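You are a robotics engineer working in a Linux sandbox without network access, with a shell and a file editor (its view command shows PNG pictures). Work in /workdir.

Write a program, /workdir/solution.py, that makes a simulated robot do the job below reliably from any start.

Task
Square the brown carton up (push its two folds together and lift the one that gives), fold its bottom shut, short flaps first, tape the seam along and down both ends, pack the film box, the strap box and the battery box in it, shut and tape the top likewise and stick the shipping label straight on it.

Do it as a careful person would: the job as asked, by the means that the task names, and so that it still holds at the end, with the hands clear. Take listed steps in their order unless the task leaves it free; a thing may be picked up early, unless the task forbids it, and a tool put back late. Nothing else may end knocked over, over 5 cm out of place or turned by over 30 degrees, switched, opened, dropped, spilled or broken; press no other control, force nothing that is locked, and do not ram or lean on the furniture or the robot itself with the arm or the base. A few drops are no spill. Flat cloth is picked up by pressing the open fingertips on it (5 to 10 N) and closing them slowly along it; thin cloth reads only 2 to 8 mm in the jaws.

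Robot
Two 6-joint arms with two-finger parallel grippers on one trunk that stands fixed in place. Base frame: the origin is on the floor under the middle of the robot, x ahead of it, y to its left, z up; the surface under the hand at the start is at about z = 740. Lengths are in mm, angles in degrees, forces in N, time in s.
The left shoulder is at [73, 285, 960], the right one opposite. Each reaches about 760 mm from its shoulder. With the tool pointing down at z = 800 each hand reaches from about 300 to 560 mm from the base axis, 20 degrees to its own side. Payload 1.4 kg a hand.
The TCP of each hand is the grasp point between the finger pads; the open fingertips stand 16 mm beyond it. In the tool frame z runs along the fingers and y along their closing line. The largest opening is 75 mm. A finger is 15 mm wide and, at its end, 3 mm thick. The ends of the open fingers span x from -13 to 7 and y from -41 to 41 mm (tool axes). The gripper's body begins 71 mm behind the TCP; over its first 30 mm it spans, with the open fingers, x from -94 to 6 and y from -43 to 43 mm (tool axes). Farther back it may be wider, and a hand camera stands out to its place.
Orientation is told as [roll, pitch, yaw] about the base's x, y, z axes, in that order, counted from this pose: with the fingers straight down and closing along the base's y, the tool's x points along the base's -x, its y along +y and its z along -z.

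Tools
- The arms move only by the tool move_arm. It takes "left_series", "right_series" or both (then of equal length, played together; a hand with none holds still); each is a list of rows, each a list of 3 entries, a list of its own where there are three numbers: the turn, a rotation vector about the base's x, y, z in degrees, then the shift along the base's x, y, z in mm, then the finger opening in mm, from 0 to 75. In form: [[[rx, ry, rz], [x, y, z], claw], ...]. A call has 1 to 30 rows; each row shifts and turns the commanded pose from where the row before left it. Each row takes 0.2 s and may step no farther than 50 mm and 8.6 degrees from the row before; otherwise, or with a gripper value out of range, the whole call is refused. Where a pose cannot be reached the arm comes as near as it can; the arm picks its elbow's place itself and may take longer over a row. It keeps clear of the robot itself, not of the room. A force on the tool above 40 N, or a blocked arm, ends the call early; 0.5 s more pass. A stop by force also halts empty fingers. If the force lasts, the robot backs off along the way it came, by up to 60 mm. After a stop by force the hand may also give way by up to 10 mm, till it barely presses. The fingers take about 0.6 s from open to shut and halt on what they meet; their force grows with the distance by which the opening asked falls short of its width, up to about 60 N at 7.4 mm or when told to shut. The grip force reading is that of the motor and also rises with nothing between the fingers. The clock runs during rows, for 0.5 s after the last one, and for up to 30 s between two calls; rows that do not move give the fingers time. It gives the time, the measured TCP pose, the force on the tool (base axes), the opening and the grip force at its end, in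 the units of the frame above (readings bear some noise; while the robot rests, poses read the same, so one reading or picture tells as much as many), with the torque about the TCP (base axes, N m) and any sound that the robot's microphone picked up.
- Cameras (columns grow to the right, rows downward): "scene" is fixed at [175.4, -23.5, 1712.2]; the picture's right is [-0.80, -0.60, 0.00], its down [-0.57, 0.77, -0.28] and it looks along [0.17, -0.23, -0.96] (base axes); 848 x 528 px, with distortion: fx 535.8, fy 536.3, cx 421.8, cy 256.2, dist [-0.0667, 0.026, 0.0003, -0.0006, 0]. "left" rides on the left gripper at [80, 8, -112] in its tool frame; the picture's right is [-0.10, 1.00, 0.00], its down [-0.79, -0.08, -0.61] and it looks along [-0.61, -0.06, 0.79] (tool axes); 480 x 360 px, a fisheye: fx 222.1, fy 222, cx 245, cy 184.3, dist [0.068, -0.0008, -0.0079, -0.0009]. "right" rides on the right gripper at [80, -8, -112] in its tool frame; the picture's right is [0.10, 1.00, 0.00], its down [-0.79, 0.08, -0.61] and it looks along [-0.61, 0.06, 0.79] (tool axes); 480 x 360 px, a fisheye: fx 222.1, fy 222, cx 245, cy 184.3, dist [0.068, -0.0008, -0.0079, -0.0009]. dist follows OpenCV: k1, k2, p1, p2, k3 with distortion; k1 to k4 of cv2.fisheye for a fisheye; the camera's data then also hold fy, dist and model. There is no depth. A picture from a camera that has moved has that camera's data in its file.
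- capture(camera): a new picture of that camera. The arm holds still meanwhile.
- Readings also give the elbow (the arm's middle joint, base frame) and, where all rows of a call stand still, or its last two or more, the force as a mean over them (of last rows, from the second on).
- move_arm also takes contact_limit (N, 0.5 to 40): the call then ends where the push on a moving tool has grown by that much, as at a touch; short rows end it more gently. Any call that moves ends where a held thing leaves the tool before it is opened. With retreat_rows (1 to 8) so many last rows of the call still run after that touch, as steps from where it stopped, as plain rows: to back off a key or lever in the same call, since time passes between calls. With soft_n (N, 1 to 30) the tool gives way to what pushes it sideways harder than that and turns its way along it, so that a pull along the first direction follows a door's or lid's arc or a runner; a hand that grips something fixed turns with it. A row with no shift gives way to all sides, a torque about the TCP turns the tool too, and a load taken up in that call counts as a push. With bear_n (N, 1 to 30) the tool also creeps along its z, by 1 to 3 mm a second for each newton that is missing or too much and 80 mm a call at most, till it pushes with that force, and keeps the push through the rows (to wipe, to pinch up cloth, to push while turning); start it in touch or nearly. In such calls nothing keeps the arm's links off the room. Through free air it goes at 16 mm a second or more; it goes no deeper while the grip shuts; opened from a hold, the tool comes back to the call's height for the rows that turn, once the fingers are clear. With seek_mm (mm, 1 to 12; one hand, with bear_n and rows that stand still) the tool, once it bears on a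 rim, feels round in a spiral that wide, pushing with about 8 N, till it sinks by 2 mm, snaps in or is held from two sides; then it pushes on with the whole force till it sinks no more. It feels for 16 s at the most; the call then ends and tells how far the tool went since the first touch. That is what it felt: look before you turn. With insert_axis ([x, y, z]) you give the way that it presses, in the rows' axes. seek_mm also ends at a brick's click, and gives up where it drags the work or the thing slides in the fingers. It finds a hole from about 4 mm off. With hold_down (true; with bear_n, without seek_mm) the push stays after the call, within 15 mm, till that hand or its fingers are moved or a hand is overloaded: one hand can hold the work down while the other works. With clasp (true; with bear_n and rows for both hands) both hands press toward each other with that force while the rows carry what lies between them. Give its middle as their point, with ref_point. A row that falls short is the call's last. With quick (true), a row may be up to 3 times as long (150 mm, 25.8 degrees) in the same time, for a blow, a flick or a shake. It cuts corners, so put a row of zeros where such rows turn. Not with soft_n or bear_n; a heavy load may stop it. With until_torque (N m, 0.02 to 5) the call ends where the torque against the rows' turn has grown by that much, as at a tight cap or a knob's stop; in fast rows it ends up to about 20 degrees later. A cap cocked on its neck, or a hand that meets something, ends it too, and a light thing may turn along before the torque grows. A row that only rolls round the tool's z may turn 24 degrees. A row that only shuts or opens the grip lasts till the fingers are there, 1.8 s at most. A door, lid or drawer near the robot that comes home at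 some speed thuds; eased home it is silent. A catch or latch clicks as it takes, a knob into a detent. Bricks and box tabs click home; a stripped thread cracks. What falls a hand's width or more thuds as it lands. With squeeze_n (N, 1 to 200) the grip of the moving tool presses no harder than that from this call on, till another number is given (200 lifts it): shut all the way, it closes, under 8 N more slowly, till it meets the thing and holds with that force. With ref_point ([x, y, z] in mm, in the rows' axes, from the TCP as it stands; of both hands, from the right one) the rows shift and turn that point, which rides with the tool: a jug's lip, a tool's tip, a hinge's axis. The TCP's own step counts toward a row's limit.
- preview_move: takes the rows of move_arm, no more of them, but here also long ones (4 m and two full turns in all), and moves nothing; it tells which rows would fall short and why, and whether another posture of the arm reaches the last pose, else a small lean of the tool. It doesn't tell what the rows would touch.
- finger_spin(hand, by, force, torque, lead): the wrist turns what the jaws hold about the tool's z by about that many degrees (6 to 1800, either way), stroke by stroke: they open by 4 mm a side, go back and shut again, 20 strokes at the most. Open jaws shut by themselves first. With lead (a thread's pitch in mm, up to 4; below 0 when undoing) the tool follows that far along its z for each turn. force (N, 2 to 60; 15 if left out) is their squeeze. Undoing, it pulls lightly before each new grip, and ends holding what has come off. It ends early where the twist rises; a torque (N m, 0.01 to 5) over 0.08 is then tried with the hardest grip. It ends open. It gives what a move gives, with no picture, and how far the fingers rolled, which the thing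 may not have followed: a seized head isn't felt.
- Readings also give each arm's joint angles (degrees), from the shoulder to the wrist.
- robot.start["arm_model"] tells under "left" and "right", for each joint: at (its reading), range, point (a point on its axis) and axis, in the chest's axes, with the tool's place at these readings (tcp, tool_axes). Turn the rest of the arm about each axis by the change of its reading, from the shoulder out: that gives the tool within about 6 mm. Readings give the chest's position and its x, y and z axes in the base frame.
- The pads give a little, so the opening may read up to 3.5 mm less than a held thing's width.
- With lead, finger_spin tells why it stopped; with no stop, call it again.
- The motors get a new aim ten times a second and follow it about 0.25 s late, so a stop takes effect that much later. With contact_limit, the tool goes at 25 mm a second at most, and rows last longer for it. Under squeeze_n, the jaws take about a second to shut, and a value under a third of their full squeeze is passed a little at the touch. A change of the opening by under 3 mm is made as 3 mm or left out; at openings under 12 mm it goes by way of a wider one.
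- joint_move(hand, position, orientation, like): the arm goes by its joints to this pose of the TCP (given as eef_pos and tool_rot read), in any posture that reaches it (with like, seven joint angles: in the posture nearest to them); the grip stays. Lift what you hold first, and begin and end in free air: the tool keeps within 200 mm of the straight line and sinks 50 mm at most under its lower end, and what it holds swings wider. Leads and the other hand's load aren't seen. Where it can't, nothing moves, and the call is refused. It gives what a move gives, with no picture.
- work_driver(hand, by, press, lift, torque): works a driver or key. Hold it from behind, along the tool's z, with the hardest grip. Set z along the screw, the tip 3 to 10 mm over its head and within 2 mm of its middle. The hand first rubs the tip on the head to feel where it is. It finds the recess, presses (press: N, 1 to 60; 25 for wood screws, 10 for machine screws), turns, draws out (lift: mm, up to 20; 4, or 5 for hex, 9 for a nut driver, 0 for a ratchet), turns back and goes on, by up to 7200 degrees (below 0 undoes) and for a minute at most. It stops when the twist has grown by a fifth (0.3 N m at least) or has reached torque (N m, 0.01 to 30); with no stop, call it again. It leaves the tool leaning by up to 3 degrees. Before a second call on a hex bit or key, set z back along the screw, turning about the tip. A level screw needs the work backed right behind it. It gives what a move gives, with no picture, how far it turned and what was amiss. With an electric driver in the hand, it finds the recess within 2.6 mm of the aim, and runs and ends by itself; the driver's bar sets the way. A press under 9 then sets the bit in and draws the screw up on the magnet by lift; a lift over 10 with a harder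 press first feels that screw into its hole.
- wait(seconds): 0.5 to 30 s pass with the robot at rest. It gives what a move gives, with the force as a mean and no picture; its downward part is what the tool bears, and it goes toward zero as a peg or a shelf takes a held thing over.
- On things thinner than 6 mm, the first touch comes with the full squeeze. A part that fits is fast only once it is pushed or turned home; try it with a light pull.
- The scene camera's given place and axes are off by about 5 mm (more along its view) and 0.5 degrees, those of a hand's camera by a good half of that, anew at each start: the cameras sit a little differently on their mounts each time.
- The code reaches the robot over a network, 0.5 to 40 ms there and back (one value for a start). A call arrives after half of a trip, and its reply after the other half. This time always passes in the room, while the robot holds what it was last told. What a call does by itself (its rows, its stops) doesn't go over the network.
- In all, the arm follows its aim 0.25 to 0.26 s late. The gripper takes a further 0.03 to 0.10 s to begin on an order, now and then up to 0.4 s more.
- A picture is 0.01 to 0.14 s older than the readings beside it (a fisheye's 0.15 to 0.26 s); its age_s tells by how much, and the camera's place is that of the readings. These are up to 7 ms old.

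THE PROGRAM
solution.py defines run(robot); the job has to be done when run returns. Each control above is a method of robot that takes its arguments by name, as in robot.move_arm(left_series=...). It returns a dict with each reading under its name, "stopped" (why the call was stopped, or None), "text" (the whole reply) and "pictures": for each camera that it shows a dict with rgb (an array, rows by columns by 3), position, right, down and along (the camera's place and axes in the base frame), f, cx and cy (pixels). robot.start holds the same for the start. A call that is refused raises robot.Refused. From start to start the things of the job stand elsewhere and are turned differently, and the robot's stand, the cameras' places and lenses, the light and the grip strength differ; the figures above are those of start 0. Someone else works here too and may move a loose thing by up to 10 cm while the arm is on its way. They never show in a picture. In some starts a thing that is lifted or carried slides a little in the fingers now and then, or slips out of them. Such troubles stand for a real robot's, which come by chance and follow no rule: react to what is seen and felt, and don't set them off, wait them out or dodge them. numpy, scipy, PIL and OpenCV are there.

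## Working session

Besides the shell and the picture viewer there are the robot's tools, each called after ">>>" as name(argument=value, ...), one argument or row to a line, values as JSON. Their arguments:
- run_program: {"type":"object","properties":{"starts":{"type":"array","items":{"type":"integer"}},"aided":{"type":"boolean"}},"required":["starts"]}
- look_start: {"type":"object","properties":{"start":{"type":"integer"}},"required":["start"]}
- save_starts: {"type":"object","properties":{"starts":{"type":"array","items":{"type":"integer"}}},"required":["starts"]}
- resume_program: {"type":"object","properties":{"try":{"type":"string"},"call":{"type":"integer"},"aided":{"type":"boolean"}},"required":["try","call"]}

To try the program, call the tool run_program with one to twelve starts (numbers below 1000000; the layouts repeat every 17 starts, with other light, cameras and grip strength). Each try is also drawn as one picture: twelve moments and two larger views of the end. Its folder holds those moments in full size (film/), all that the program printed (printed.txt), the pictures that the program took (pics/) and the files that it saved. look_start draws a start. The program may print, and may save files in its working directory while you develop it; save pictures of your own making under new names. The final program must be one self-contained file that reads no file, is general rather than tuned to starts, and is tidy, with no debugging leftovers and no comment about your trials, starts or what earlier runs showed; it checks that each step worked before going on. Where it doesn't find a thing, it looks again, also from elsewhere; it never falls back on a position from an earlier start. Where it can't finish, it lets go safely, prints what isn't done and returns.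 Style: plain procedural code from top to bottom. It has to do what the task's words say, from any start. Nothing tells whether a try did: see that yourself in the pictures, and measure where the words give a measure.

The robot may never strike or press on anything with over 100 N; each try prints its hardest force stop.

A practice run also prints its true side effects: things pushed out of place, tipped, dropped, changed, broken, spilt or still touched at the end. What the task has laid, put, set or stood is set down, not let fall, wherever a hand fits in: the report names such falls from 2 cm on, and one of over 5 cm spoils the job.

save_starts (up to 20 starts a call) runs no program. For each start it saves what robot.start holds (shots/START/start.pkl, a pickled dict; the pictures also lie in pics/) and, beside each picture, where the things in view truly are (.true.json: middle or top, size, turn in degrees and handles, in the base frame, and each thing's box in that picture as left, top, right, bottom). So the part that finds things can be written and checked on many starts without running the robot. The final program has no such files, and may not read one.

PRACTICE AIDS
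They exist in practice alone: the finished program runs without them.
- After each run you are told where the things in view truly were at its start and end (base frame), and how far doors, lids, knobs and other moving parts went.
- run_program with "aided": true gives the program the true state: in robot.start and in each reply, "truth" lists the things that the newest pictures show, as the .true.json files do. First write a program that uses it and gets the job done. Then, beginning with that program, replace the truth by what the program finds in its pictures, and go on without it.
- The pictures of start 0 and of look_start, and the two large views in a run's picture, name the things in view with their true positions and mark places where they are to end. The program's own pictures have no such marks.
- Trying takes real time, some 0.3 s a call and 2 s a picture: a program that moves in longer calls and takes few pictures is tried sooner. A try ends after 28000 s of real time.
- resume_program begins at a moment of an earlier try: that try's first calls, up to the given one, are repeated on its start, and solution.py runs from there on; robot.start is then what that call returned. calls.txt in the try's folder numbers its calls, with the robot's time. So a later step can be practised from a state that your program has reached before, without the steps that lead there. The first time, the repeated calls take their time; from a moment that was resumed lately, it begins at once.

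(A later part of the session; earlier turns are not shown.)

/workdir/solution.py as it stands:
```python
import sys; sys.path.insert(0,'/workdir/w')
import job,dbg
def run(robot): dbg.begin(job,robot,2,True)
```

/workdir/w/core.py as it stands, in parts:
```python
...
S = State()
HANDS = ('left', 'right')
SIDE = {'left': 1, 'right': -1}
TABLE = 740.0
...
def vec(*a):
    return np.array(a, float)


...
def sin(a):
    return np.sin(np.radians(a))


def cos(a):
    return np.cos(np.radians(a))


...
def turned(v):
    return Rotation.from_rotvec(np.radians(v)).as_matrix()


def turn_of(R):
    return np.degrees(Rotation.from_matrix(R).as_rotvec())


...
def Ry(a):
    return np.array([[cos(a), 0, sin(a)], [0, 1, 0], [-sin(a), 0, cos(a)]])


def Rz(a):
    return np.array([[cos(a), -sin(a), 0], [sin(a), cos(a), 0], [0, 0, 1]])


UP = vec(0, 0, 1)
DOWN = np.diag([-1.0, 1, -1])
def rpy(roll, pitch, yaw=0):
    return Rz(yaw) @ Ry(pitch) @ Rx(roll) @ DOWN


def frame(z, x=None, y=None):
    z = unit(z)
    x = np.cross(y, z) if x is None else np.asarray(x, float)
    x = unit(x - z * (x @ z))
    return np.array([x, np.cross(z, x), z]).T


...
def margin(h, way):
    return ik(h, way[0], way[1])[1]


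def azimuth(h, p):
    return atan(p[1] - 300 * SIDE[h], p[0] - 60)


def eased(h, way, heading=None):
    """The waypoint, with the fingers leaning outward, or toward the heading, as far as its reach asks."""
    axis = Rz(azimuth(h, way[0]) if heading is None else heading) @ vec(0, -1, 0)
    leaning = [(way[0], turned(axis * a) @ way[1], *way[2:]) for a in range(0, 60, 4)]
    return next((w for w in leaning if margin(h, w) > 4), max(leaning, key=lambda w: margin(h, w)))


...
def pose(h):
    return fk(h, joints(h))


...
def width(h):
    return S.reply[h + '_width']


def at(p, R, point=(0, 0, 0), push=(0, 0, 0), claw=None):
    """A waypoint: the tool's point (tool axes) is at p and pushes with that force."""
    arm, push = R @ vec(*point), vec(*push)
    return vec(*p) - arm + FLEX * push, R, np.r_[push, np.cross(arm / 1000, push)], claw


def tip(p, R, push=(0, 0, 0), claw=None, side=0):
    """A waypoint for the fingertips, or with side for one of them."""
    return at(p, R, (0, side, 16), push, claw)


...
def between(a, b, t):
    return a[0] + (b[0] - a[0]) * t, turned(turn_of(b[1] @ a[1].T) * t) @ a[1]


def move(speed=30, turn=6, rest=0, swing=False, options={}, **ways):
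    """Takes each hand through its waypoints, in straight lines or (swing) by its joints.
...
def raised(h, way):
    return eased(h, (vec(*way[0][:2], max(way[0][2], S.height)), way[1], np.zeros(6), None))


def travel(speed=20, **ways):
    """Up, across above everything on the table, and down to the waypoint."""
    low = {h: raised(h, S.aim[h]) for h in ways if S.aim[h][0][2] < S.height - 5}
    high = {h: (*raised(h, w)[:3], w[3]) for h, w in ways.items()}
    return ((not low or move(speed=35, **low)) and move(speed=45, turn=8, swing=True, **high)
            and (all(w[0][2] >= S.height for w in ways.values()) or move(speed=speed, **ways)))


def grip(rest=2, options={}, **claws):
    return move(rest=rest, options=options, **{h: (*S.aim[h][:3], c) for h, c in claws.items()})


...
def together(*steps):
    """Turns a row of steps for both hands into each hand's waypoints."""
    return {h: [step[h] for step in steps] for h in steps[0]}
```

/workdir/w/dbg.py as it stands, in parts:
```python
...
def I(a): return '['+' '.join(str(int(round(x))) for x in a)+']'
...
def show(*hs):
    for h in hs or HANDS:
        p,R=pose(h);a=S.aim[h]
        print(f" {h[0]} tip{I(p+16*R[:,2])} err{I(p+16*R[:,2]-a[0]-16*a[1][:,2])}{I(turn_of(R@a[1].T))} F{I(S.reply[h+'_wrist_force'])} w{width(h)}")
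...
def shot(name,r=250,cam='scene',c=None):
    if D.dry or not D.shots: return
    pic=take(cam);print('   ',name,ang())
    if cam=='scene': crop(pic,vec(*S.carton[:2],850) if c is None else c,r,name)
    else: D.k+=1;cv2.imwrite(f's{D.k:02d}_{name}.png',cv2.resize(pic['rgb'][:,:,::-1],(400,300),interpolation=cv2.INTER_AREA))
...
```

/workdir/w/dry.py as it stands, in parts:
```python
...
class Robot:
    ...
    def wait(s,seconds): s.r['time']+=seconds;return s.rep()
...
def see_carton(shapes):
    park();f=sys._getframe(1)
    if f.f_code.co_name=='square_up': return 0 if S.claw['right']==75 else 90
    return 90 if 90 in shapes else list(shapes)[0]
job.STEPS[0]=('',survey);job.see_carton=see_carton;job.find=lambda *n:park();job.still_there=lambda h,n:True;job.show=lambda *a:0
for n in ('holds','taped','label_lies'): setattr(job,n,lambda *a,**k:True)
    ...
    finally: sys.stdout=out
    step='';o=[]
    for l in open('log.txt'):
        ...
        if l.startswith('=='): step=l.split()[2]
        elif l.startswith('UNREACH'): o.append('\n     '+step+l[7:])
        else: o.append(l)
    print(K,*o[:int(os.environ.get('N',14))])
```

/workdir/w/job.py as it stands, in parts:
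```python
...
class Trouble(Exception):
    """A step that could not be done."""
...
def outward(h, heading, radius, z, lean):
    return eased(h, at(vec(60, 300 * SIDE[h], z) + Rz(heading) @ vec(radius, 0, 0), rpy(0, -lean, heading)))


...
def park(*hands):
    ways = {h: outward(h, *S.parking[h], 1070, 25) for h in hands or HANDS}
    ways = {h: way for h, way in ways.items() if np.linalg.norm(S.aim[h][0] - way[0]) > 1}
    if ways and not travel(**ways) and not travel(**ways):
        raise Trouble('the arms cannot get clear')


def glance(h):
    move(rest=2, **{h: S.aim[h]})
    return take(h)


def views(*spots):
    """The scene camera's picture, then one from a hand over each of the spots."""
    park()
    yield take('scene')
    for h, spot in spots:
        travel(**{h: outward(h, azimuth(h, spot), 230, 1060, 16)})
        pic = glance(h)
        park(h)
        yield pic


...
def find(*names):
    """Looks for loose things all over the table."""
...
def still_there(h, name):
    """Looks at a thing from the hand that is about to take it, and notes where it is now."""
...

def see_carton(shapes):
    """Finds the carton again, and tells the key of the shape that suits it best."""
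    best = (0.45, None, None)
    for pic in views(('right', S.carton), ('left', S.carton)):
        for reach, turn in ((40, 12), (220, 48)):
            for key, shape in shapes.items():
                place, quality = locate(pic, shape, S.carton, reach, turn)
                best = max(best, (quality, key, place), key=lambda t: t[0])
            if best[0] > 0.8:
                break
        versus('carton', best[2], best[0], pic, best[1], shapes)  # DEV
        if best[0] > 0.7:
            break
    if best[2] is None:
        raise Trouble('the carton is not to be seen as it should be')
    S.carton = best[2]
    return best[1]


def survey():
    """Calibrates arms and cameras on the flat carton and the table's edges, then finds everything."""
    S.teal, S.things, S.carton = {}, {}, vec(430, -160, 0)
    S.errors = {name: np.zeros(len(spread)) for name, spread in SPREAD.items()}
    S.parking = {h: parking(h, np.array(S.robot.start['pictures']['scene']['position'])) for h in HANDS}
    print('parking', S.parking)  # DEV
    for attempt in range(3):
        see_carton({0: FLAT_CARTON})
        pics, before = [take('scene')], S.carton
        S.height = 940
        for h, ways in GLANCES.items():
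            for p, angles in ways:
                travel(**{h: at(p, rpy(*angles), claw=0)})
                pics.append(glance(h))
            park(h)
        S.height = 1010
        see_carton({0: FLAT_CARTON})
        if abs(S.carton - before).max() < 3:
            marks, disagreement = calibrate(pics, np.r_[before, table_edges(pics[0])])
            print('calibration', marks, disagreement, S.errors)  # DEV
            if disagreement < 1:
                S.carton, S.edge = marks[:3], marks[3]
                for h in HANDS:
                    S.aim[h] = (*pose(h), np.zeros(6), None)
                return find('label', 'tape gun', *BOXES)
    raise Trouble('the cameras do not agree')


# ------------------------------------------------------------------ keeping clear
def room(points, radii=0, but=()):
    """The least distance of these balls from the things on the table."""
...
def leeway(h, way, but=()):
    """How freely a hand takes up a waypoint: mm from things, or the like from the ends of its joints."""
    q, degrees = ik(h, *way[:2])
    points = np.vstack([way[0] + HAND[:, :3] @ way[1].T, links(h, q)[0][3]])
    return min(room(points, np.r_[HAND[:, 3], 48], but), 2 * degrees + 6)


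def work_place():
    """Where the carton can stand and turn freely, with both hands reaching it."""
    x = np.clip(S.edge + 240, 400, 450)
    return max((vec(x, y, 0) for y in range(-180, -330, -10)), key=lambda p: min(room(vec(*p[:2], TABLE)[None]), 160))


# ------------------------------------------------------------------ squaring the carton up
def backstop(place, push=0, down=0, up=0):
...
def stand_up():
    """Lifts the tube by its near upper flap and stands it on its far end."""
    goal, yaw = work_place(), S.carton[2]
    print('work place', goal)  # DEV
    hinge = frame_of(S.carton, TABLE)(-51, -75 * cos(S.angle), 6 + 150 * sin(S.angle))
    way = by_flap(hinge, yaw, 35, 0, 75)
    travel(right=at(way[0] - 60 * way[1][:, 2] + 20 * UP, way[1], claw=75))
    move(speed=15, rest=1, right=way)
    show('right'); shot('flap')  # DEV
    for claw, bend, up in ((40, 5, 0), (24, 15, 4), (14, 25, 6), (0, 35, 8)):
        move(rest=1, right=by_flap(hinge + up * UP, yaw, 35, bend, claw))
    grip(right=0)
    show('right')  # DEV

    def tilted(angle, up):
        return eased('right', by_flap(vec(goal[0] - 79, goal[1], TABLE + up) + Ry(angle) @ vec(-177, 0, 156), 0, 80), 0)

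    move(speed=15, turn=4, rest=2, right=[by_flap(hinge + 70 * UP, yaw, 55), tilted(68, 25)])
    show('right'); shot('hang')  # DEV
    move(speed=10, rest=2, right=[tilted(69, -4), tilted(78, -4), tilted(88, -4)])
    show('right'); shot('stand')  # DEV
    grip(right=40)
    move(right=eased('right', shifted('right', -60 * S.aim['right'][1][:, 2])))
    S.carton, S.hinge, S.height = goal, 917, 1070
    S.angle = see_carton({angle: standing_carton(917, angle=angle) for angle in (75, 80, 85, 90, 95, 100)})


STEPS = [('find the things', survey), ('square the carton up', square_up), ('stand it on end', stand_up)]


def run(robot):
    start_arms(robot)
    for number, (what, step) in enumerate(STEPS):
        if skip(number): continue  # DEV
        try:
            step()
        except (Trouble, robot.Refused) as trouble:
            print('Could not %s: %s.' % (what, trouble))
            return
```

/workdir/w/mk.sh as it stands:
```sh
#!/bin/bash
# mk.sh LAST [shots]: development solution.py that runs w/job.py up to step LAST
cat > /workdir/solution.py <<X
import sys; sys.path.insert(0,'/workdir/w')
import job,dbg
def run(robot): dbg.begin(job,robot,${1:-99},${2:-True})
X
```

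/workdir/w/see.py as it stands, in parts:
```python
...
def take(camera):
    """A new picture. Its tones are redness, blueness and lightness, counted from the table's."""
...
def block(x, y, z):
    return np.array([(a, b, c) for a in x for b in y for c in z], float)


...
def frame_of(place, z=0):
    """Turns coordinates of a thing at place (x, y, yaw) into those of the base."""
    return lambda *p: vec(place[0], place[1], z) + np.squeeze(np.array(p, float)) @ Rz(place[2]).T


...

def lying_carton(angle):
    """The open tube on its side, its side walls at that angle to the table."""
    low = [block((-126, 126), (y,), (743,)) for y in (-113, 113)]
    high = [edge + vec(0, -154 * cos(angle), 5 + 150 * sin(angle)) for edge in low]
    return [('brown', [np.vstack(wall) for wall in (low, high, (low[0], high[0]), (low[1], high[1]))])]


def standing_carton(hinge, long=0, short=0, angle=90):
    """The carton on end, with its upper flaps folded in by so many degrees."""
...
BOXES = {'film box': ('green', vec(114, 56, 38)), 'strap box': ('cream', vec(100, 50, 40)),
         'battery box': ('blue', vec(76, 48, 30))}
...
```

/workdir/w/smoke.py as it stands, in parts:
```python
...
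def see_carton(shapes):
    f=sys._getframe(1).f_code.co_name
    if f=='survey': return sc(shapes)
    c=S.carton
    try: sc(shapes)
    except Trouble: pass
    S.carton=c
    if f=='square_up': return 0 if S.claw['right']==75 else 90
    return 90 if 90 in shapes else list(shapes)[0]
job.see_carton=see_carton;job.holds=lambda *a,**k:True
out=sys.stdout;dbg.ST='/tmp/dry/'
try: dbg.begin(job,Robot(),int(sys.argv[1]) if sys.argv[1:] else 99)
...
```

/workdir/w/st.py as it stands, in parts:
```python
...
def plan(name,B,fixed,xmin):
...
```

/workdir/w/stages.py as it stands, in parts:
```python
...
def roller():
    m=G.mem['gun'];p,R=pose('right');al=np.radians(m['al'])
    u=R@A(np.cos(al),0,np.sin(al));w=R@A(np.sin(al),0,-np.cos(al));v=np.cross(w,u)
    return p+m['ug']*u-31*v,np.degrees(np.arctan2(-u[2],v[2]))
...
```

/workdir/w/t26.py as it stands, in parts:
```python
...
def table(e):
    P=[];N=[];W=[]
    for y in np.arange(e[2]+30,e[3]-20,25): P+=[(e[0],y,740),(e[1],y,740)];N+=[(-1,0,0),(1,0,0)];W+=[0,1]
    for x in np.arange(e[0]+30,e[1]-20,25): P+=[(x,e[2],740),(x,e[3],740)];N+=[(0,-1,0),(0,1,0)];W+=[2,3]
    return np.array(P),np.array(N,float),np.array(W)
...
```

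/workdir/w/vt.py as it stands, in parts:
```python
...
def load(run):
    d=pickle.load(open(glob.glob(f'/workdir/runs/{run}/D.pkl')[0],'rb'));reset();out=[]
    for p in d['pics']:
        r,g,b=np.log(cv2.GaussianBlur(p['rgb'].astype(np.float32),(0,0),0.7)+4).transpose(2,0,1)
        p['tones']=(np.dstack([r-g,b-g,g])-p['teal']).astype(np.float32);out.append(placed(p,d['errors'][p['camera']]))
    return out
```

```bash
cd /workdir/w; python3 - <<'E'
s=open('see.py').read()
s=s.replace('''def lying_carton(angle):
    """The open tube on its side, its side walls at that angle to the table."""
    low = [block((-126, 126), (y,), (743,)) for y in (-113, 113)]''','''def lying_carton(angle, far=126):
    """The carton on its side, its side walls at that angle to the table."""
    low = [block((-126, far), (y,), (743,)) for y in (-113, 113)]''')
open('see.py','w').write(s)
s=open('job.py').read()
s=s.replace('''    """The scene camera's picture, then one from a hand over each of the spots."""
    park()
    yield take('scene')
    for h, spot in spots:
        travel(**{h: outward(h, azimuth(h, spot), 230, 1060, 16)})
        pic = glance(h)
        park(h)
        yield pic
''','''    """The scene camera's picture, then one from a free hand over each of the spots."""
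    free = [h for h in HANDS if S.load[h] is None]
    park(*free)
    yield take('scene')
    for h, spot in spots:
        if h in free:
            travel(**{h: outward(h, azimuth(h, spot), 230, 1070, 18)})
            pic = glance(h)
            park(h)
            yield pic
''')
s=s.replace("""    S.carton = best[2]
    return best[1]
""","""    S.carton = best[2]
    return best[1]


def see_flaps(*states):
    \"\"\"Finds the standing carton, and tells which of these angles of its long and short flaps it shows.\"\"\"
    return see_carton({state: standing_carton(S.hinge, *state) for state in states})


def holds(h, low, high):
    return low < width(h) < high
""")
a=s.index("def work_place");b=s.index("# ------------------------------------------------------------------ squaring")
s=s[:a].rstrip()+"\n\n\n"+s[b:]
s=s.replace("""    goal, yaw = work_place(), S.carton[2]
    print('work place', goal)  # DEV
""","""    find(*BOXES)
    S.work = goal = work_place()
    yaw = S.carton[2]
    print('work place', goal)  # DEV
""")
a=s.index("STEPS = [");b=s.index("def run(")
s=s[:a]+'''# ------------------------------------------------------------------ folding the flaps
def at_short_flap(h, place, inward, up, lean, claw=75, down=0):
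    """The inner of the open fingers at a short flap, the outer one outside its wall."""
    p = frame_of(place, S.hinge - 4)(-10, SIDE[h] * (110 - inward), up)
    ways = [eased(h, tip(p, rpy(-SIDE[h] * (lean + more), -20, place[2]), -down * UP, claw, -SIDE[h] * (claw / 2 + 2)), place[2])
            for more in (0, 5, 10, 15)]
    return next((way for way in ways if margin(h, way) > 4), ways[-1])


def fold_short_flaps():
    """Folds both in at once, and squeezes them against their walls so that they stay level."""
    def both(*stages):
        return together(*[{h: at_short_flap(h, S.carton, *stage) for h in HANDS} for stage in stages])

    for attempt in range(3):
        travel(**{h: at_short_flap(h, S.carton, -30, 100, 25) for h in HANDS})
        move(speed=15, **both((-25, 55, 25)))
        show(); shot('short')  # DEV
        move(speed=12, **both((20, 48, 25), (38, 22, 20), (38, 0, 15), (35, -35, 12)))
        show(); shot('short')  # DEV
        move(speed=8, rest=2, options=dict(squeeze_n=16), **both((32, -36, 10, 50, 2), (22, -34, 8, 20, 2)))
        wait(8)
        show(); shot('short')  # DEV
        move(speed=15, options=dict(squeeze_n=200), **both((35, -30, 12, 60), (38, 10, 15), (20, 50, 20), (-10, 110, 25)))
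        if see_flaps((0, 90), (0, 0)) == (0, 90):
            return
    raise Trouble('the short flaps stand up')


def at_long_flap(place, side, angle, out=0, down=0, claw=None):
    """The left hand at the left corner of the far (side 1) or near long flap, folded in by that angle."""
    Q = Rz(place[2]) @ Ry(-side * angle)
    R = Q @ frame((0, -cos(24), -sin(24)), x=(0, sin(24), -cos(24)))
    return at(frame_of(place, S.hinge)(side * 77, 0, 0) + Q @ vec(0, 98, 60) - out * R[:, 2], R, push=-down * UP, claw=claw)


def crease(side):
    """Takes a long flap by its corner and rolls it down. It springs back about half the way."""
    travel(left=at_long_flap(S.carton, side, 0, 60, claw=60))
    move(speed=15, rest=1, left=at_long_flap(S.carton, side, 0))
    grip(3, left=0)
    show('left'); shot('pinch')  # DEV
    held = holds('left', 1, 7)
    if held:
        for angle in (30, 60, 80):
            move(speed=15, turn=5, left=at_long_flap(S.carton, side, angle, down=2 + angle / 25))
        wait(6)
        show('left'); shot('down')  # DEV
        move(speed=15, turn=5, left=at_long_flap(S.carton, side, 50, down=1))
    grip(2, left=25)
    move(speed=20, left=at_long_flap(S.carton, side, 50 * held, 60))
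    return held


def fold_long_flaps():
    for side in (1, -1):
        for attempt in range(3):
            if crease(side):
                break
            see_flaps((0, 90))
        else:
            raise Trouble('a long flap cannot be taken')
    if see_flaps((0, 90), (45, 90)) != (45, 90):
        raise Trouble('the long flaps stand up')


# ------------------------------------------------------------------ taping
GUN_LEAN = 15


def gun_point(along, left):
    """A point of the gun, in the axes of the hand that holds it."""
    return vec((along + 60) * cos(GUN_LEAN), -(left + 17), (along + 60) * sin(GUN_LEAN))


def at_handle(place, up=0, claw=None):
    u = Rz(place[2])[:, 0]
    return at(frame_of(place, 769 + up)(-60, -17, 0), frame(u * sin(GUN_LEAN) - UP * cos(GUN_LEAN), x=u), claw=claw)


def swivelled(place):
    """The gun's place once the closing jaws have turned it about its handle as far as the wrist needs."""
    handle = frame_of(place)(-60, -17, 0)
    places = [vec(*(handle - Rz(yaw) @ vec(-60, -17, 0))[:2], yaw) for yaw in place[2] + np.arange(30)]
    return next((p for p in places if min(margin('right', at_handle(p, up)) for up in (0, 70)) > 1.5), places[-1])


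def take_gun():
    for attempt in range(5):
        travel(right=at_handle(swivelled(S.things['tape gun']), 110, 75))
        if still_there('right', 'tape gun'):
            place = S.things['tape gun'] = swivelled(S.things['tape gun'])
            move(speed=15, rest=1, right=[at_handle(place, 50), at_handle(place)])
            show('right')  # DEV
            grip(4, right=0)
            grip(3, right=0)
            if holds('right', 18, 27):
                S.load['right'] = (5, gun_point(18, -3))
                move(speed=15, rest=1, right=at_handle(place, 130))
                show('right')  # DEV
                if holds('right', 18, 27):
                    return
                S.load['right'] = None
            grip(right=75)
    raise Trouble('the tape gun cannot be taken')


def put_gun_down():
    place = S.things['tape gun']
    move(swing=True, right=at_handle(place, 130))
    move(speed=15, rest=1, right=at_handle(place, 12))
    S.load['right'] = None
    move(speed=8, rest=1, right=at_handle(place))
    grip(3, right=60)
    move(speed=20, right=at_handle(place, 120))


def at_roller(place, y, up, slope, push=0, down=0):
    """The gun's roller on the line of the seam; at slope 90 its handle points straight up."""
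    t = Rz(place[2])[:, 1]
    u, v = -cos(slope) * t - sin(slope) * UP, cos(slope) * UP - sin(slope) * t
    R = frame(u * sin(GUN_LEAN) - np.cross(u, v) * cos(GUN_LEAN), x=u)
    return at(frame_of(place, S.hinge + 2)(0, y, up), R, gun_point(138, -48), push * t - down * UP)


def on_ridge(place, up, down=0, claw=75):
    """The open left fingers astride the long flaps."""
    way = tip(frame_of(place, S.hinge + 2)(0, 75, up), rpy(0, -46, place[2] - 78), -down * UP, claw)
    return eased('left', way, place[2] - 78)


def lay_strip():
    """The left hand holds the flaps shut, the right one tapes up the right end and past the middle of the seam."""
    place, S.heard = S.carton, []
    travel(left=on_ridge(place, 75))
    move(speed=8, rest=2, left=[on_ridge(place, 50), on_ridge(place, 25, 6, 70), on_ridge(place, 8, 9, 62)])
    show('left'); shot('hold')  # DEV
    move(swing=True, right=at_roller(place, -190, 60, 100))
    move(speed=15, right=at_roller(place, -150, -40, 108))
    for stages in ([(-126, -43, 108), (-126, -43, 108, 6)], [(-126, -10, 105, 6, -1)], [(-122, 10, 100, 3, -1), (-112, 20, 95, 1, -1)],
                   [(-100, 12, 90, 1, 4)], [(35, 12.5, 90, 1, 5)]):
        move(speed=8, rest=1, right=[at_roller(place, *stage) for stage in stages])
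        roller(gun_point(138, -48))  # DEV
    shot('taped')  # DEV
    unwound = sum('rip' in line for line in S.heard)
    move(speed=12, right=[at_roller(place, *stage) for stage in ((35, 14, 118, 0, 3), (20, 60, 120), (-150, 110, 105))])
    move(speed=15, left=on_ridge(place, 75))
    print('heard', unwound, S.heard)  # DEV
    return unwound > 0


def tape_half():
    for attempt in range(3):
        take_gun()
        see_flaps((45, 90), (90, 90))
        unwound = lay_strip()
        put_gun_down()
        if see_flaps((45, 90), (90, 90)) == (90, 90) and unwound:
            return
    raise Trouble('the tape does not stick')


def pushers(place, half, lever, out=0, up=0):
    """A shut hand on the carton's far side and one on its near side, set to turn it clockwise."""
    Z, middle = Rz(place[2]), vec(*place[:2], S.hinge - 33 + up)
    arm = Z @ vec(half + out, -lever, 0)
    return dict(left=eased('left', tip(middle - arm, rpy(0, -40, -42 + place[2] / 3), claw=0)),
                right=eased('right', at(middle + arm, Z @ DOWN, (7, 0, 16), claw=0)))


def turn_round():
    """Turns the carton by half a turn, in two quarters, so that its other end comes to the right."""
    for half, lever, offset in ((79, 88, 0), (114, 54, 90)):
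        start, end = S.carton + (0, 0, offset), S.work + (0, 0, -90)
        travel(**pushers(start, half, lever, 25, 70))
        move(speed=12, rest=1, **together(pushers(start, half, lever, 25), *[pushers(p, half, lever) for p in np.linspace(start, end, 7)]))
        show(); shot('spun')  # DEV
        move(speed=15, **together(pushers(end, half, lever, 25), pushers(end, half, lever, 25, 80)))
        S.carton = S.work + (0, 0, offset - 90)
        see_flaps((90, 90))


# ------------------------------------------------------------------ turning it over
def clasp(h, middle, yaw, pitch, dip, out=0, push=0):
    outside = Rz(yaw) @ vec(0, SIDE[h], 0)
    R = Rz(yaw) @ Ry(pitch) @ frame(vec(0, -SIDE[h] * cos(dip), -sin(dip)), x=(-1, 0, 0))
    return tip(middle + (116 + out) * outside, R, -push * outside, 0)


def tilt_path(start, end, z, low):
    """Middle, yaw and tilt of the carton as it is lifted, tilted forward by a quarter turn and lowered."""
    path = []
    for t, place in zip(np.linspace(0, 1, 9), np.linspace(start, end, 9)):
        height = z if t == 0 else TABLE + (z - TABLE) * cos(88 * t) + low * sin(88 * t) + (22 if t < 1 else 10)
        path.append((vec(*place[:2], height), place[2], 88 * t))
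    return path


def best_clasp(h, path):
    return max((min(leeway(h, clasp(h, middle, yaw, pitch + tilt, dip, 10)) for middle, yaw, tilt in path[::2]), pitch, dip)
               for dip in (40, 45, 50, 55, 60) for pitch in range(-80, -45, 3))


def tilt_over(goal, z, low):
    """Both hands clasp the end walls at height z, and lay the carton on its far side, which is low from there."""
    path = tilt_path(S.carton, goal, z, low)
    hold = {h: best_clasp(h, path) for h in HANDS}
    print('clasp', hold)  # DEV

    def both(middle, yaw, tilt, out=0, push=0):
        return {h: clasp(h, middle, yaw, hold[h][1] + tilt, hold[h][2], out, push) for h in HANDS}

    down = vec(*goal[:2], TABLE + low)
    travel(**both(path[0][0] + 60 * UP, S.carton[2], 10, 45))
    move(speed=15, **both(*path[0], 25))
    move(speed=8, rest=2, **together(both(*path[0]), both(*path[0], 0, 7)))
    show(); shot('clasp')  # DEV
    move(speed=15, turn=4, **together(*[both(*stage, 0, 7) for stage in path[1:]]))
    show(); shot('tilted')  # DEV
    move(speed=6, rest=1, **both(down - 3 * UP, goal[2], 88, 0, 7))
    move(speed=8, rest=1, **both(down, goal[2], 88, 25))
    move(speed=20, **both(down + 50 * UP, goal[2], 58, 60))
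    S.carton = goal


def turn_over():
    tilt_over(S.work + (20, 0, 0), 866, 79)
    see_carton({1: lying_carton(90, 55)})
    tilt_over(S.work, 819, 55)
    S.hinge, S.height = 846, 1010
    see_flaps((0, 0))


def work_place():
    """Where the carton can stand and turn freely, with both hands reaching it."""
    S.hinge = 917

    def merit(place):
        ways = [('left', at_short_flap('left', place, -25, 55, 25)), ('left', at_short_flap('left', place, 22, -34, 8)),
                ('left', at_long_flap(place, -1, 80)), ('right', at_roller(place, -150, -40, 108))]
        reach = min(leeway(h, way) for h, way in ways)
        return min(room(vec(*place[:2], TABLE)[None]) - 145, reach, 12) - np.hypot(place[0] - 440, place[1] + 180) / 40

    return max((vec(x, y, 0) for x in range(400, 451, 10) for y in range(-180, -330, -10) if S.edge + 105 < x < max(S.edge + 245, 401)), key=merit)


# ------------------------------------------------------------------ packing
def at_box(name, place, lean=0, off=0, roll=0, up=0, claw=None):
    """A hand across a box, its camera toward the box's yaw. With lean its fingers point away from there."""
    u = Rz(place[2])[:, 0]
    p = vec(*place[:2], TABLE + BOXES[name][1][2] - 3 + up) + off * u
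    return at(p, turned(u * roll) @ frame(-UP * cos(lean) - u * sin(lean), x=u), claw=claw)


def access(h, name, place, *how):
    """The leeway of a hand at a box and on its way up from there."""
    least = leeway(h, at_box(name, place, *how), (name,))
    if least < 3:
        return least - 50
    low = at_box(name, place, *how, 60)
    return min(least, *[leeway(h, between(low, raised(h, low), t), (name,)) for t in (0, 0.25, 0.5)])


def packing_grip(name, place):
    """The best upright grip of the right hand, as the carton needs it: its leeway, the turn of the box's yaw, and how."""
    off = 22 * (name == 'battery box')
    return max((min(access('right', name, place + (0, 0, turn), 0, off, roll), 30) - abs(roll) / 3, turn, (0, off, roll))
               for turn in (0, 180) for roll in (-12, 0, 12))


def relay(name):
    """A hand, a grip and a free spot with which a box gets into the reach of the packing grip."""
    size, place = BOXES[name][1], S.things[name]
    outline = block(np.linspace(-0.5, 0.5, 5) * size[0], np.linspace(-0.5, 0.5, 3) * size[1], (0,))
    spots = [vec(x, y, yaw) for x in range(int(max(S.edge + 60, 270)), int(S.edge + 330), 30) for y in range(-480, 181, 30)
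             for yaw in range(0, 180, 30) if 250 < np.hypot(x - 60, y + 300) < 545]
    spots = [(packing_grip(name, p)[0], p) for p in spots if room(frame_of(p, TABLE)(outline), but=(name,)) > 22]
    spots = sorted(spots, key=lambda t: -t[0])[:150]
    plans = []
    for h in HANDS:
        grips = [(min(access(h, name, place + (0, 0, turn), lean, off, roll), 25) - abs(lean) / 10 - off / 10 - abs(roll) / 3, turn, lean, off, roll)
                 for turn in (0, 180) for lean in (-30, -15, 0, 15, 30, 40, 50) for off in (0, size[0] / 2 - 18) for roll in (-20, -10, 0, 10, 20)]
        for taking, turn, lean, off, roll in sorted(grips)[-2:]:
            for again, goal in spots if taking > -20 else ():
                for end in (0, 180):
                    merit = min(taking + 5, again, access(h, name, goal + (0, 0, end), lean, off, 0))
                    plans.append((min(merit, 25) - np.linalg.norm((goal - place)[:2]) / 100, h, turn, (lean, off, roll), goal + (0, 0, end)))
    if not plans:
        raise Trouble('the %s is out of reach' % name)
    return max(plans, key=lambda plan: plan[0])


def pick_box(h, name, turn, how):
    def way(up, claw=None):
        return at_box(name, S.things[name] + (0, 0, turn), *how, up, claw)

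    breadth = BOXES[name][1][1]
    travel(**{h: way(70, 75)})
    if not still_there(h, name):
        return False
    move(speed=15, rest=1, **{h: [way(35), way(0)]})
    show(h)  # DEV
    grip(3, **{h: breadth - 12})
    move(speed=15, rest=1, **{h: way(50)})
    show(h)  # DEV
    if holds(h, breadth - 6, breadth + 6):
        return True
    grip(**{h: 75})
    find(name)
    return False


def set_box_down(h, name, goal, lean, off):
    def way(up):
        return at_box(name, goal, lean, off, 0, up)

    travel(**{h: way(50)})
    move(speed=12, rest=1, **{h: way(-2)})
    grip(2, **{h: 75})
    move(speed=20, **{h: way(60)})
    S.things[name] = goal
    find(name)


def put_in(name):
    """The two long boxes go side by side on the floor, the small one across them, all clear of the short flaps."""
    size, W, Z = BOXES[name][1], frame_of(S.carton), Rz(S.carton[2])
    if name == 'battery box':
        ways = [at(W(*p), Z @ DOWN) for p in ((-38, 2, 975), (-38, 2, 845), (-33, 2, 814))]
    else:
        side, floor = 1 if name == 'film box' else -1, 748 + size[2]
        stages = (0, -12, 975, 0), (15, -12, 850, 6), (30, -6, 822, 12), (38, 0, 815, 14), (38, 0, floor + 3, 14)
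        ways = [at(W(side * x, y, z), Z @ Ry(-side * roll) @ rpy(0, 0, 90)) for x, y, z, roll in stages]
    ways[0] = eased('right', ways[0])
    travel(right=ways[0])
    move(speed=10, rest=1, right=ways[1:])
    show('right'); shot('in')  # DEV
    held = holds('right', size[1] - 6, size[1] + 6)
    grip(2, right=size[1] + 10)
    move(speed=15, right=ways[-2::-1])
    return held


def pack(name):
    for attempt in range(6):
        S.things['carton'] = S.carton
        merit, turn, how = packing_grip(name, S.things[name])
        if merit < 8:
            merit, h, turn, how, goal = relay(name)
            print(' relay', name, round(merit), h, turn, how, goal)  # DEV
            park(*[other for other in HANDS if other != h])
            if pick_box(h, name, turn, how):
                set_box_down(h, name, goal, *how[:2])
        elif pick_box('right', name, turn, how):
            print(' direct', name, round(merit), turn, how)  # DEV
            if put_in(name):
                del S.things[name]
                see_flaps((0, 0))
                return
            find(name)
    raise Trouble('the %s cannot be brought into the carton' % name)


def pack_boxes():
    find(*BOXES)
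    S.things['carton'] = S.carton
    for name in sorted(('film box', 'strap box'), key=lambda name: -packing_grip(name, S.things[name])[0]) + ['battery box']:
        pack(name)
    del S.things['carton']


# ------------------------------------------------------------------ the label, and tidying up
def at_label(place, z, roll, along, up, slope, claw=None):
    """The left fingers above and below a label that lies at place and height z, so far along it."""
    return tip(frame_of(place, z)(along, 0, up), rpy(0, slope - 90, place[2]) @ Rz(roll), claw=claw)


def label_goal():
    return vec(*frame_of(S.carton)(32, 0, 0)[:2], S.carton[2] - 90)


def fetch_label():
    def way(along, up, claw=None):
        return at_label(S.things['label'], 815, roll, along, up, 15, claw)

    for attempt in range(4):
        roll = max((90, -90), key=lambda r: min(leeway('left', at_label(S.things['label'], 815, r, -42, 0, 15), ('label',)),
                                                leeway('left', at_label(label_goal(), 848, r, -38, 12, 28))))
        travel(left=way(-95, 45, 40))
        if still_there('left', 'label'):
            move(speed=10, rest=2, left=[way(-75, 6), way(-42, 0)])
            show('left'); shot('label', 130, c=vec(*S.things['label'][:2], 815))  # DEV
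            grip(3, left=0)
            move(speed=8, left=[way(-90, 8), way(-150, 30)])
            move(speed=20, left=way(-150, 130))
            show('left'); shot('held', cam='left')  # DEV
            return roll
    raise Trouble('the label cannot be taken')


def stick_label():
    roll = fetch_label()
    goal = label_goal()
    W, R = frame_of(goal, 848), rpy(0, -15, 20)
    travel(left=at_label(goal, 848, roll, -20, 100, 28))
    move(speed=6, rest=1, left=[at_label(goal, 848, roll, -30, 35, 28), at_label(goal, 848, roll, -38, 12, 28)])
    show('left'); shot('lay', 130)  # DEV
    travel(right=tip(W(35, 0, 40), R, claw=0))
    move(speed=8, rest=2, right=[tip(W(35, 0, 0), R), tip(W(35, 0, 0), R, -5 * UP)])
    grip(3, left=14)
    move(speed=8, left=at_label(goal, 848, roll, -83, 20, 28))
    move(speed=20, left=at_label(goal, 848, roll, -140, 90, 28))
    show('right'); shot('laid', 130)  # DEV
    for along, across in ((35, 0), (-5, 0), (-42, 22), (-42, -22), (42, -22), (42, 22)):
        p = W(along, across, 0)
        move(speed=12, rest=1, right=[tip(p + 20 * UP, R), tip(p, R), tip(p, R, -5 * UP)])
        move(speed=12, right=[tip(p, R), tip(p + 20 * UP, R)])
    see_flaps((90, 90))


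def straighten_gun():
    """Sets the gun back as it first lay, with the hand the other way round."""
    def way(place, up=0, claw=None):
        return eased('right', at(frame_of(place, 769 + up)(-50, -17, 0), rpy(0, -5, place[2]), claw=claw), place[2])

    for attempt in range(4):
        if (abs(S.things['tape gun'] - S.gun_home) < (20, 20, 10)).all():
            return
        travel(right=way(S.things['tape gun'], 110, 75))
        if still_there('right', 'tape gun'):
            move(speed=15, rest=1, right=way(S.things['tape gun']))
            grip(4, right=0)
            move(speed=10, turn=3, rest=2, right=[way(S.things['tape gun'], 10), way(S.gun_home, 10), way(S.gun_home)])
            grip(3, right=60)
            move(speed=20, right=way(S.gun_home, 120))
            find('tape gun')
    raise Trouble('the tape gun lies askew')


SHUT = [('fold the short flaps', fold_short_flaps), ('fold the long flaps', fold_long_flaps), ('tape one end', tape_half),
        ('turn the carton round', turn_round), ('tape the other end', tape_half)]
STEPS = [('find the things', survey), ('square the carton up', square_up), ('stand it on end', stand_up),
         *[(what + ' (bottom)', step) for what, step in SHUT], ('turn the carton over', turn_over), ('pack the boxes', pack_boxes),
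         *[(what + ' (top)', step) for what, step in SHUT], ('put the tape gun back', straighten_gun), ('stick the label on', stick_label)]


'''+s[b:]
s=s.replace("""                return find('label', 'tape gun', *BOXES)
""","""                find('label', 'tape gun', *BOXES)
                S.gun_home = S.things['tape gun']
                return
""")
open('job.py','w').write(s)
s=open('dry.py').read()
s=s.replace(";park()\ndef see_carton",";park();S.gun_home=S.things['tape gun']\ndef see_carton")
s=s.replace("""    park();f=sys._getframe(1)""","""    park(*[h for h in HANDS if S.load[h] is None]);f=sys._getframe(1)
    if f.f_code.co_name=='see_flaps': return list(shapes)[0 if sys._getframe(2).f_code.co_name=='fold_short_flaps' else -1]""")
s=s.replace("job.find=lambda *n:park()","job.find=lambda *n:(park(),n==('tape gun',) and S.things.update({'tape gun':S.gun_home}));job.roller=lambda p:0")
s=s.replace("        elif l.startswith('UNREACH'): o.append('\\n     '+step+l[7:])\n        else: o.append(l)","        elif l.startswith('UNREACH'):\n            k=(step,l.split()[1]);cnt[k]=cnt.get(k,0)+1\n            if cnt[k]==1: o.append('\\n     '+step+l[7:])\n        elif not l.startswith(tuple(os.environ.get('X','heard,clasp,direct,relay,END').split(','))): o.append(l)").replace("step='';o=[]","step='';o=[];cnt={}")
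open('dry.py','w').write(s)
open('dbg.py','a').write('''def roller(point):
    p,R=pose('right');a=S.aim['right'];print(' roller',I((p+R@point-vec(*S.carton[:2],S.hinge+2))@Rz(S.carton[2])),I(turn_of(R@a[1].T)),'F',I(S.reply['right_wrist_force']),width('right'),len(S.heard))
''')
E
time python3 dry.py 0 1 2 5 10 12 13 15 16 | sed 's/  */ /g'
```

```text
0 squaring place [ 420. -260. 0.] work place [ 400. -270. 0.] 
 16 left [394. 131. 864.] [ 39. 34. 164. -93. 103. -87.]
1 squaring place [ 445. -280. -20.] work place [ 440. -260. 0.] 
 8 right [ 462. -382. 847.] [-19. 68. 37. 93. 64. -21.] 
 8 left [ 442. -137. 821.] [38. 83. 14. 65. 58. 45.] 
 16 left [ 472. -226. 956.] [40. 77. 14. 39. 47. 61.]
2 squaring place [ 445. -270. -5.] work place [ 400. -210. 0.] 
 8 left [405. -88. 820.] [35. 84. 14. 81. 53. 41.]
5 squaring place [ 445. -230. -20.] work place [ 400. -240. 0.] 
 16 left [389. 184. 864.] [ 37. 35. 168. -97. 112. -84.]
10 squaring place [ 445. -240. -5.] Could not stand it on end: max() iterable argument is empty.
12 squaring place [ 445. -280. -10.] work place [ 400. -290. 0.] 
 8 right [ 422. -439. 833.] [-28. 64. 48. 89. 67. -30.] 
 8 left [ 406. -164. 816.] [37. 92. 14. 59. 32. 64.] 
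 16 left [ 432. -256. 956.] [45. 77. 14. 37. 51. 64.]
13 squaring place [ 445. -270. -15.] work place [ 440. -270. 0.] 
 4 left [ 517. -172. 977.] [ 36. 71. 14. 42. 43. -29.] 
 8 right [ 462. -392. 847.] [-21. 70. 32. 96. 65. -23.] 
 8 left [ 445. -144. 817.] [34. 90. 14. 58. 38. 55.] 
 16 left [ 472. -116. 946.] [ 36. 35. 93. 4. 45. -123.]
15 squaring place [ 445. -130. 0.] Could not stand it on end: max() iterable argument is empty.
16 squaring place [ 445. -120. -5.] work place [ 440. -180. 0.] 
 16 left [448. 151. 864.] [ 41. 29. 139. -33. 159. 134.]
real	1m29.779s
user	1m29.259s
sys	0m0.084s
```

```bash
cd /workdir/w; sed -n 4,22p ../runs/068*/solution.py; python3 - <<'E'
s=open('job.py').read()
a=s.index("def tilt_path");b=s.index("def work_place")
s=s[:a]+'''def carry_clasped(path, clearance=10):
    """Both hands clasp the end walls and take the carton through a row of middles, yaws and tilts."""
    hold = {h: max((min(leeway(h, clasp(h, middle, yaw, pitch + tilt, dip, 10)) for middle, yaw, tilt in path[::2]), pitch, dip)
                   for dip in (35, 45, 55) for pitch in range(-80, -15, 5)) for h in HANDS}
    print('clasp', hold)  # DEV

    def both(middle, yaw, tilt, out=0, push=0):
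        return {h: clasp(h, middle, yaw, hold[h][1] + tilt, hold[h][2], out, push) for h in HANDS}

    (middle, yaw, tilt), (end, last_yaw, last_tilt) = path[0], path[-1]
    travel(**both(middle + 60 * UP, yaw, last_tilt / 6, 45))
    move(speed=15, **both(*path[0], 25))
    move(speed=8, rest=2, **together(both(*path[0]), both(*path[0], 0, 7)))
    show(); shot('clasp')  # DEV
    move(speed=10, turn=4, rest=2, **together(*[both(*stage, 0, 7) for stage in path[1:]]))
    show(); shot('carried')  # DEV
    move(speed=8, rest=1, **both(*path[-1], 25))
    move(speed=20, **both(end + 50 * UP, last_yaw, last_tilt * 2 / 3, 60))
    S.carton = vec(*end[:2], last_yaw)


def tilt_over(goal, before, after):
    """Lays the carton on its far side. Its middle is so high above the table before and after.
    The hands tilt it past its balance, and the table turns it the rest of the way as it comes down."""
    places, path = np.linspace(S.carton, goal, 9), []
    for place, tilt, lift in zip(places, (0, 11, 22, 33, 44, 55, 66, 78, 90), (0, 20, 20, 20, 20, 20, 10, 0, -3)):
        path.append((vec(*place[:2], TABLE + before * cos(tilt) + after * sin(tilt) + lift), place[2], min(tilt, 68)))
    carry_clasped(path)


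def slide_to_work_place(*state):
    if (abs(S.carton - S.work) > (25, 25, 10)).any():
        carry_clasped([(vec(*place[:2], S.hinge - 50), place[2], 0) for place in np.linspace(S.carton, S.work, 3)])
        see_flaps(state)


def turn_over():
    tilt_over(S.work + (20, 0, 0), 126, 79)
    see_carton({1: lying_carton(90, 55)})
    tilt_over(S.work, 79, 55)
    S.hinge, S.height = 846, 1010
    see_flaps((0, 0))


'''+s[b:]
s=s.replace("def carry_clasped(path, clearance=10):","def carry_clasped(path):")
s=s.replace("""    S.hinge = 917

    def merit""","""    def merit""")
s=s.replace("""    S.work = goal = work_place()
""","""    S.hinge = 917
    S.work = goal = work_place()
""").replace("S.carton, S.hinge, S.height = goal, 917, 1070","S.carton, S.height = goal, 1070")
s=s.replace("""('left', at_long_flap(place, -1, 80)), ('right', at_roller(place, -150, -40, 108))]""","""('left', at_long_flap(place, 1, 0)), ('right', at_roller(place, -150, -40, 108)),
                ('left', clasp('left', vec(*place[:2], 792), 0, -10, 40, 10))]""")
s=s.replace("if S.edge + 105 < x <","if S.edge + 90 < x <")
s=s.replace("""    del S.things['carton']
""","""    del S.things['carton']
    S.work = work_place()
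    slide_to_work_place(0, 0)
""")
a=s.index("def fetch_label");b=s.index("def stick_label")
s=s[:a]+'''def fetch_label():
    \"\"\"Pinches the end of the label that stands out of the feeder and peels it off. Tells the hand's roll.\"\"\"
    def way(roll, slope, along, up, claw=None):
        return at_label(S.things['label'], 815, roll, along, up, slope, claw)

    def merit(how):
        ways = [way(*how, -42, 0), way(*how, -120, 45), at_label(label_goal(), 848, how[0], -38, 12, 28)]
        return min(*[leeway('left', way, ('label',)) for way in ways], 15) - how[1] / 5

    for attempt in range(4):
        how = max(((roll, slope) for roll in (90, -90) for slope in (15, 22, 30, 38)), key=merit)
        print('label', how, round(merit(how)))  # DEV
        travel(left=way(*how, -95, 45, 40))
        if still_there('left', 'label'):
            move(speed=10, rest=2, left=[way(*how, -75, 6), way(*how, -42, 0)])
            show('left'); shot('label', 130, c=vec(*S.things['label'][:2], 815))  # DEV
            grip(3, left=0)
            move(speed=8, left=[way(*how, -80, 10), way(*how, -120, 45)])
            move(speed=15, left=way(*how, -120, 140))
            show('left'); shot('held', cam='left')  # DEV
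            return how[0]
    raise Trouble('the label cannot be taken')


'''+s[b:]
open('job.py','w').write(s)
E
time X=heard,direct,relay,END python3 dry.py 0 1 5 10 12 13 16 | sed 's/  */ /g; s/np.float64//g; s/\(\.[0-9]\)[0-9]*/\1/g'
```

```text
    shot(tag,cam='left');print(tag,S.truth.get('shipping label'));show('left')
def run(robot):
    init(robot);snap()
    Z=Rz(10);e=vec(651,192,815)-Z@vec(57,0,0);R=rpy(0,-75,10)@Rz(90);S.look=e
    travel(height=950,left=tip(e+Z@vec(-30,0,14),R,claw=40));lab('pre')
    move(speed=8,rest=1,left=tip(e+Z@vec(15,0,2),R));lab('at')
    grip(4,left=0);lab('shut');shot('sc',r=120)
    move(speed=6,rest=1,left=tip(e+Z@vec(-20,0,14),R));lab('pull')
    move(speed=10,rest=1,left=tip(e+Z@vec(-60,0,60),R));lab('up');shot('sc',r=120)
    Z=Rz(-90);T=vec(445+32,-205,848);e=T-Z@vec(57,0,0);R=rpy(0,-65,-90)@Rz(90);S.look=T
    travel(height=950,left=tip(e+Z@vec(15,0,60),R));lab('over');shot('sc',r=150)
0 squaring place [ 420. -260. 0.] work place [ 400. -310. 0.] clasp {'left': ((31.0), -65, 45), 'right': ((20.5), -80, 55)} clasp {'left': ((11.5), -50, 45), 'right': ((30.5), -75, 55)} clasp {'left': ((54.7), -65, 55), 'right': ((87.0), -30, 55)} label (-90, 22) 11
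1 squaring place [ 445. -280. -20.] work place [ 400. -310. 0.] clasp {'left': ((44.6), -80, 55), 'right': ((20.5), -80, 55)} clasp {'left': ((27.1), -80, 55), 'right': ((30.5), -75, 55)} clasp {'left': ((142.8), -30, 55), 'right': ((92.5), -30, 55)} label (-90, 15) 12
5 squaring place [ 445. -230. -20.] work place [ 400. -240. 0.] clasp {'left': ((52.2), -55, 45), 'right': ((39.9), -75, 55)} clasp {'left': ((30.0), -40, 45), 'right': ((49.1), -70, 55)} clasp {'left': ((79.2), -55, 55), 'right': ((101.0), -20, 55)} label (-90, 38) 7
10 squaring place [ 445. -240. -5.] work place [ 450. -250. 0.] 
 5 right [ 508. -643. 899.] [-45. 72. 14. 88. 77. 116.] 
 7 right [ 508. -643. 899.] [-45. 72. 14. 88. 77. 116.] clasp {'left': ((28.3), -75, 55), 'right': ((42.9), -80, 55)} clasp {'left': ((21.2), -80, 55), 'right': ((46.7), -75, 55)} clasp {'left': ((138.9), -35, 55), 'right': ((98.2), -25, 55)} 
 12 right [ 508. -643. 899.] [-45. 72. 14. 88. 77. 116.] 
 14 right [ 508. -643. 899.] [-45. 72. 14. 88. 77. 116.] label (-90, 15) 12
12 squaring place [ 445. -280. -10.] work place [ 400. -320. 0.] clasp {'left': ((25.6), -60, 45), 'right': ((19.6), -80, 55)} clasp {'left': ((2.8), -55, 45), 'right': ((29.4), -75, 55)} clasp {'left': ((25.0), -35, 55), 'right': ((86.1), -30, 55)} label (-90, 15) 12
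13 squaring place [ 445. -270. -15.] work place [ 400. -310. 0.] clasp {'left': ((40.9), -75, 55), 'right': ((20.5), -80, 55)} clasp {'left': ((28.9), -80, 55), 'right': ((30.5), -75, 55)} clasp {'left': ((51.0), -65, 55), 'right': ((92.5), -30, 55)} label (90, 15) -4 
 16 left [ 472. -146. 956.] [ 39. 38. 87. 6. 47. -120.]
16 squaring place [ 445. -120. -5.] work place [ 440. -180. 0.] clasp {'left': ((67.0), -70, 55), 'right': ((51.6), -75, 55)} clasp {'left': ((53.6), -60, 55), 'right': ((57.8), -70, 55)} label (90, 15) -4 
 16 left [ 472. -146. 956.] [ 39. 38. 87. 6. 47. -120.]
real	1m17.365s
user	1m17.395s
sys	0m0.075s
```

```bash
cd /workdir/w; python3 - <<'E'
s=open('job.py').read()
s=s.replace("""                ('left', clasp('left', vec(*place[:2], 792), 0, -10, 40, 10))]""","""                ('left', clasp('left', vec(*place[:2], 792), 0, 0, 50, 10))]""")
s=s.replace("""reach, 12) - np.hypot(place[0] - 440, place[1] + 180) / 40""","""reach, 10) - np.hypot(place[0] - 430, place[1] + 180) / 12""")
s=s.replace(", 28)",", 20)").replace("(10, 26, 20)","XX")
s=s.replace("move(speed=15, rest=1, right=at_handle(place, 130))","move(speed=15, rest=1, right=[at_handle(place, 60), over_gun(place)])").replace("move(swing=True, right=at_handle(place, 130))","move(swing=True, right=over_gun(place))")
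s=s.replace("travel(right=at_handle(swivelled(S.things['tape gun']), 110, 75))","travel(right=over_gun(swivelled(S.things['tape gun']), 75))").replace("move(speed=20, right=at_handle(place, 120))","move(speed=20, right=[at_handle(place, 60), over_gun(place)])")
s=s.replace("move(speed=15, rest=1, right=at_handle(place, 12))","move(speed=15, rest=1, right=[at_handle(place, 60), at_handle(place, 12)])")
s=s.replace('''def swivelled(place):''','''def over_gun(place, claw=None):
    p, R = at_handle(place, 120)[:2]
    inward = Rz(azimuth('right', p)) @ vec(-10, 0, 0)
    ways = [at(p + k * inward, R, claw=claw) for k in range(5)]
    return next((way for way in ways if margin('right', way) > 4), ways[-1])


def swivelled(place):''')
open('job.py','w').write(s)
E
grep -n ", 20)" job.py | cut -c1-150 | head -20;  X=heard,direct,END,clasp python3 dry.py 0 1 10 12 13 16 | sed 's/  */ /g; s/np.float64//g; s/\(\.[0-9]\)[0-9]*/\1/g'; python3 smoke.py | tail -4; ./mk.sh 99
```

```text
12:           'right': [((480, -360, 900), (-50, -40, 110)), ((320, -190, 930), (-10, 20, 110)), ((400, -450, 940), (-10, 0, 20)),
16:HAND = np.array([(-3, 39, 8, 6), (-3, -39, 8, 6), (-15, 39, -25, 10), (-15, -39, -25, 10), (80, 0, -112, 20), (40, 0, -122, 8),
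337:        move(speed=12, **both((20, 48, 25), (38, 22, 20), (38, 0, 15), (35, -35, 12)))
342:        move(speed=15, options=dict(squeeze_n=200), **both((35, -30, 12, 60), (38, 10, 15), (20, 50, 20), (-10, 110, 25)))
606:                 for turn in (0, 180) for lean in (-30, -15, 0, 15, 30, 40, 50) for off in (0, size[0] / 2 - 18) for roll in (-20, -10, 0, 10, 20)
714:        ways = [way(*how, -42, 0), way(*how, -120, 45), at_label(label_goal(), 848, how[0], -38, 12, 20)]
735:    W, R = frame_of(goal, 848), rpy(0, -15, 20)
736:    travel(left=at_label(goal, 848, roll, -20, 100, 20))
737:    move(speed=6, rest=1, left=[at_label(goal, 848, roll, -30, 35, 20), at_label(goal, 848, roll, -38, 12, 20)])
742:    move(speed=8, left=at_label(goal, 848, roll, -83, 20, 20))
743:    move(speed=20, left=at_label(goal, 848, roll, -140, 90, 20))
0 squaring place [ 420. -260. 0.] work place [ 400. -270. 0.] label (90, 22) 11 
 16 left [432. -25. 943.] [ 27. 21. 122. -15. 33. -124.]
1 squaring place [ 445. -280. -20.] work place [ 420. -290. 0.] relay film box 24 right 0 (40, 0, 0) [ 540. -120. 120.] relay battery box 24 left 180 (30, 0, 0) [420. 90. 120.] label (-90, 15) 12
10 squaring place [ 445. -240. -5.] work place [ 450. -240. 0.] relay film box 21 right 180 (40, 0, 0) [440. -30. 180.] relay battery box 25 left 0 (0, 0, 0) [440. 90. 120.] label (-90, 15) 12
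12 squaring place [ 445. -280. -10.] work place [ 400. -310. 0.] 
 8 left [ 406. -187. 845.] [44. 81. 14. 63. 62. 52.] label (-90, 15) 12
13 squaring place [ 445. -270. -15.] work place [ 400. -290. 0.] relay film box 17 right 180 (50, 0, -20) [ 570. -120. 270.] label (90, 15) 10 
 16 left [462. -25. 943.] [ 25. 26. 114. -9. 32. -126.]
16 squaring place [ 445. -120. -5.] work place [ 430. -180. 0.] relay film box 24 left 180 (30, 0, 0) [460. 60. 150.] relay battery box 24 left 0 (15, 0, 0) [340. 150. 180.] label (90, 15) 10 
 16 left [462. -25. 943.] [ 25. 26. 114. -9. 32. -126.]
== step 3 call 99 t 0.0
== step 4 call 112 t 0.0
Could not fold the long flaps (bottom): the long flaps stand up.
END t 0.0 calls 143
```

```bash
cd /workdir/w; sed -i 's/at_label(goal, 848, roll, -140, 90, 20)/at_label(goal, 848, roll, -100, 85, 20)/' job.py; python3 - <<'E'
s=open('smoke.py').read()
s=s.replace("    if f=='square_up'","    if f=='see_flaps': return list(shapes)[0 if sys._getframe(2).f_code.co_name=='fold_short_flaps' else -1]\n    if f=='square_up'")
s=s.replace("out=sys.stdout;","st=job.still_there\ndef still(h,n):\n    c=dict(S.things);st(h,n);S.things=c;return True\njob.still_there=still\nout=sys.stdout;")
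open('smoke.py','w').write(s)
E
python3 smoke.py | tail -4
```

```text
UNREACH right [ 437. -303.  821.] [-23.  40. 154. -90.  32.  -2.]
== step 9 call 254 t 0.0
Could not pack the boxes: the strap box cannot be brought into the carton.
END t 0.0 calls 359
```

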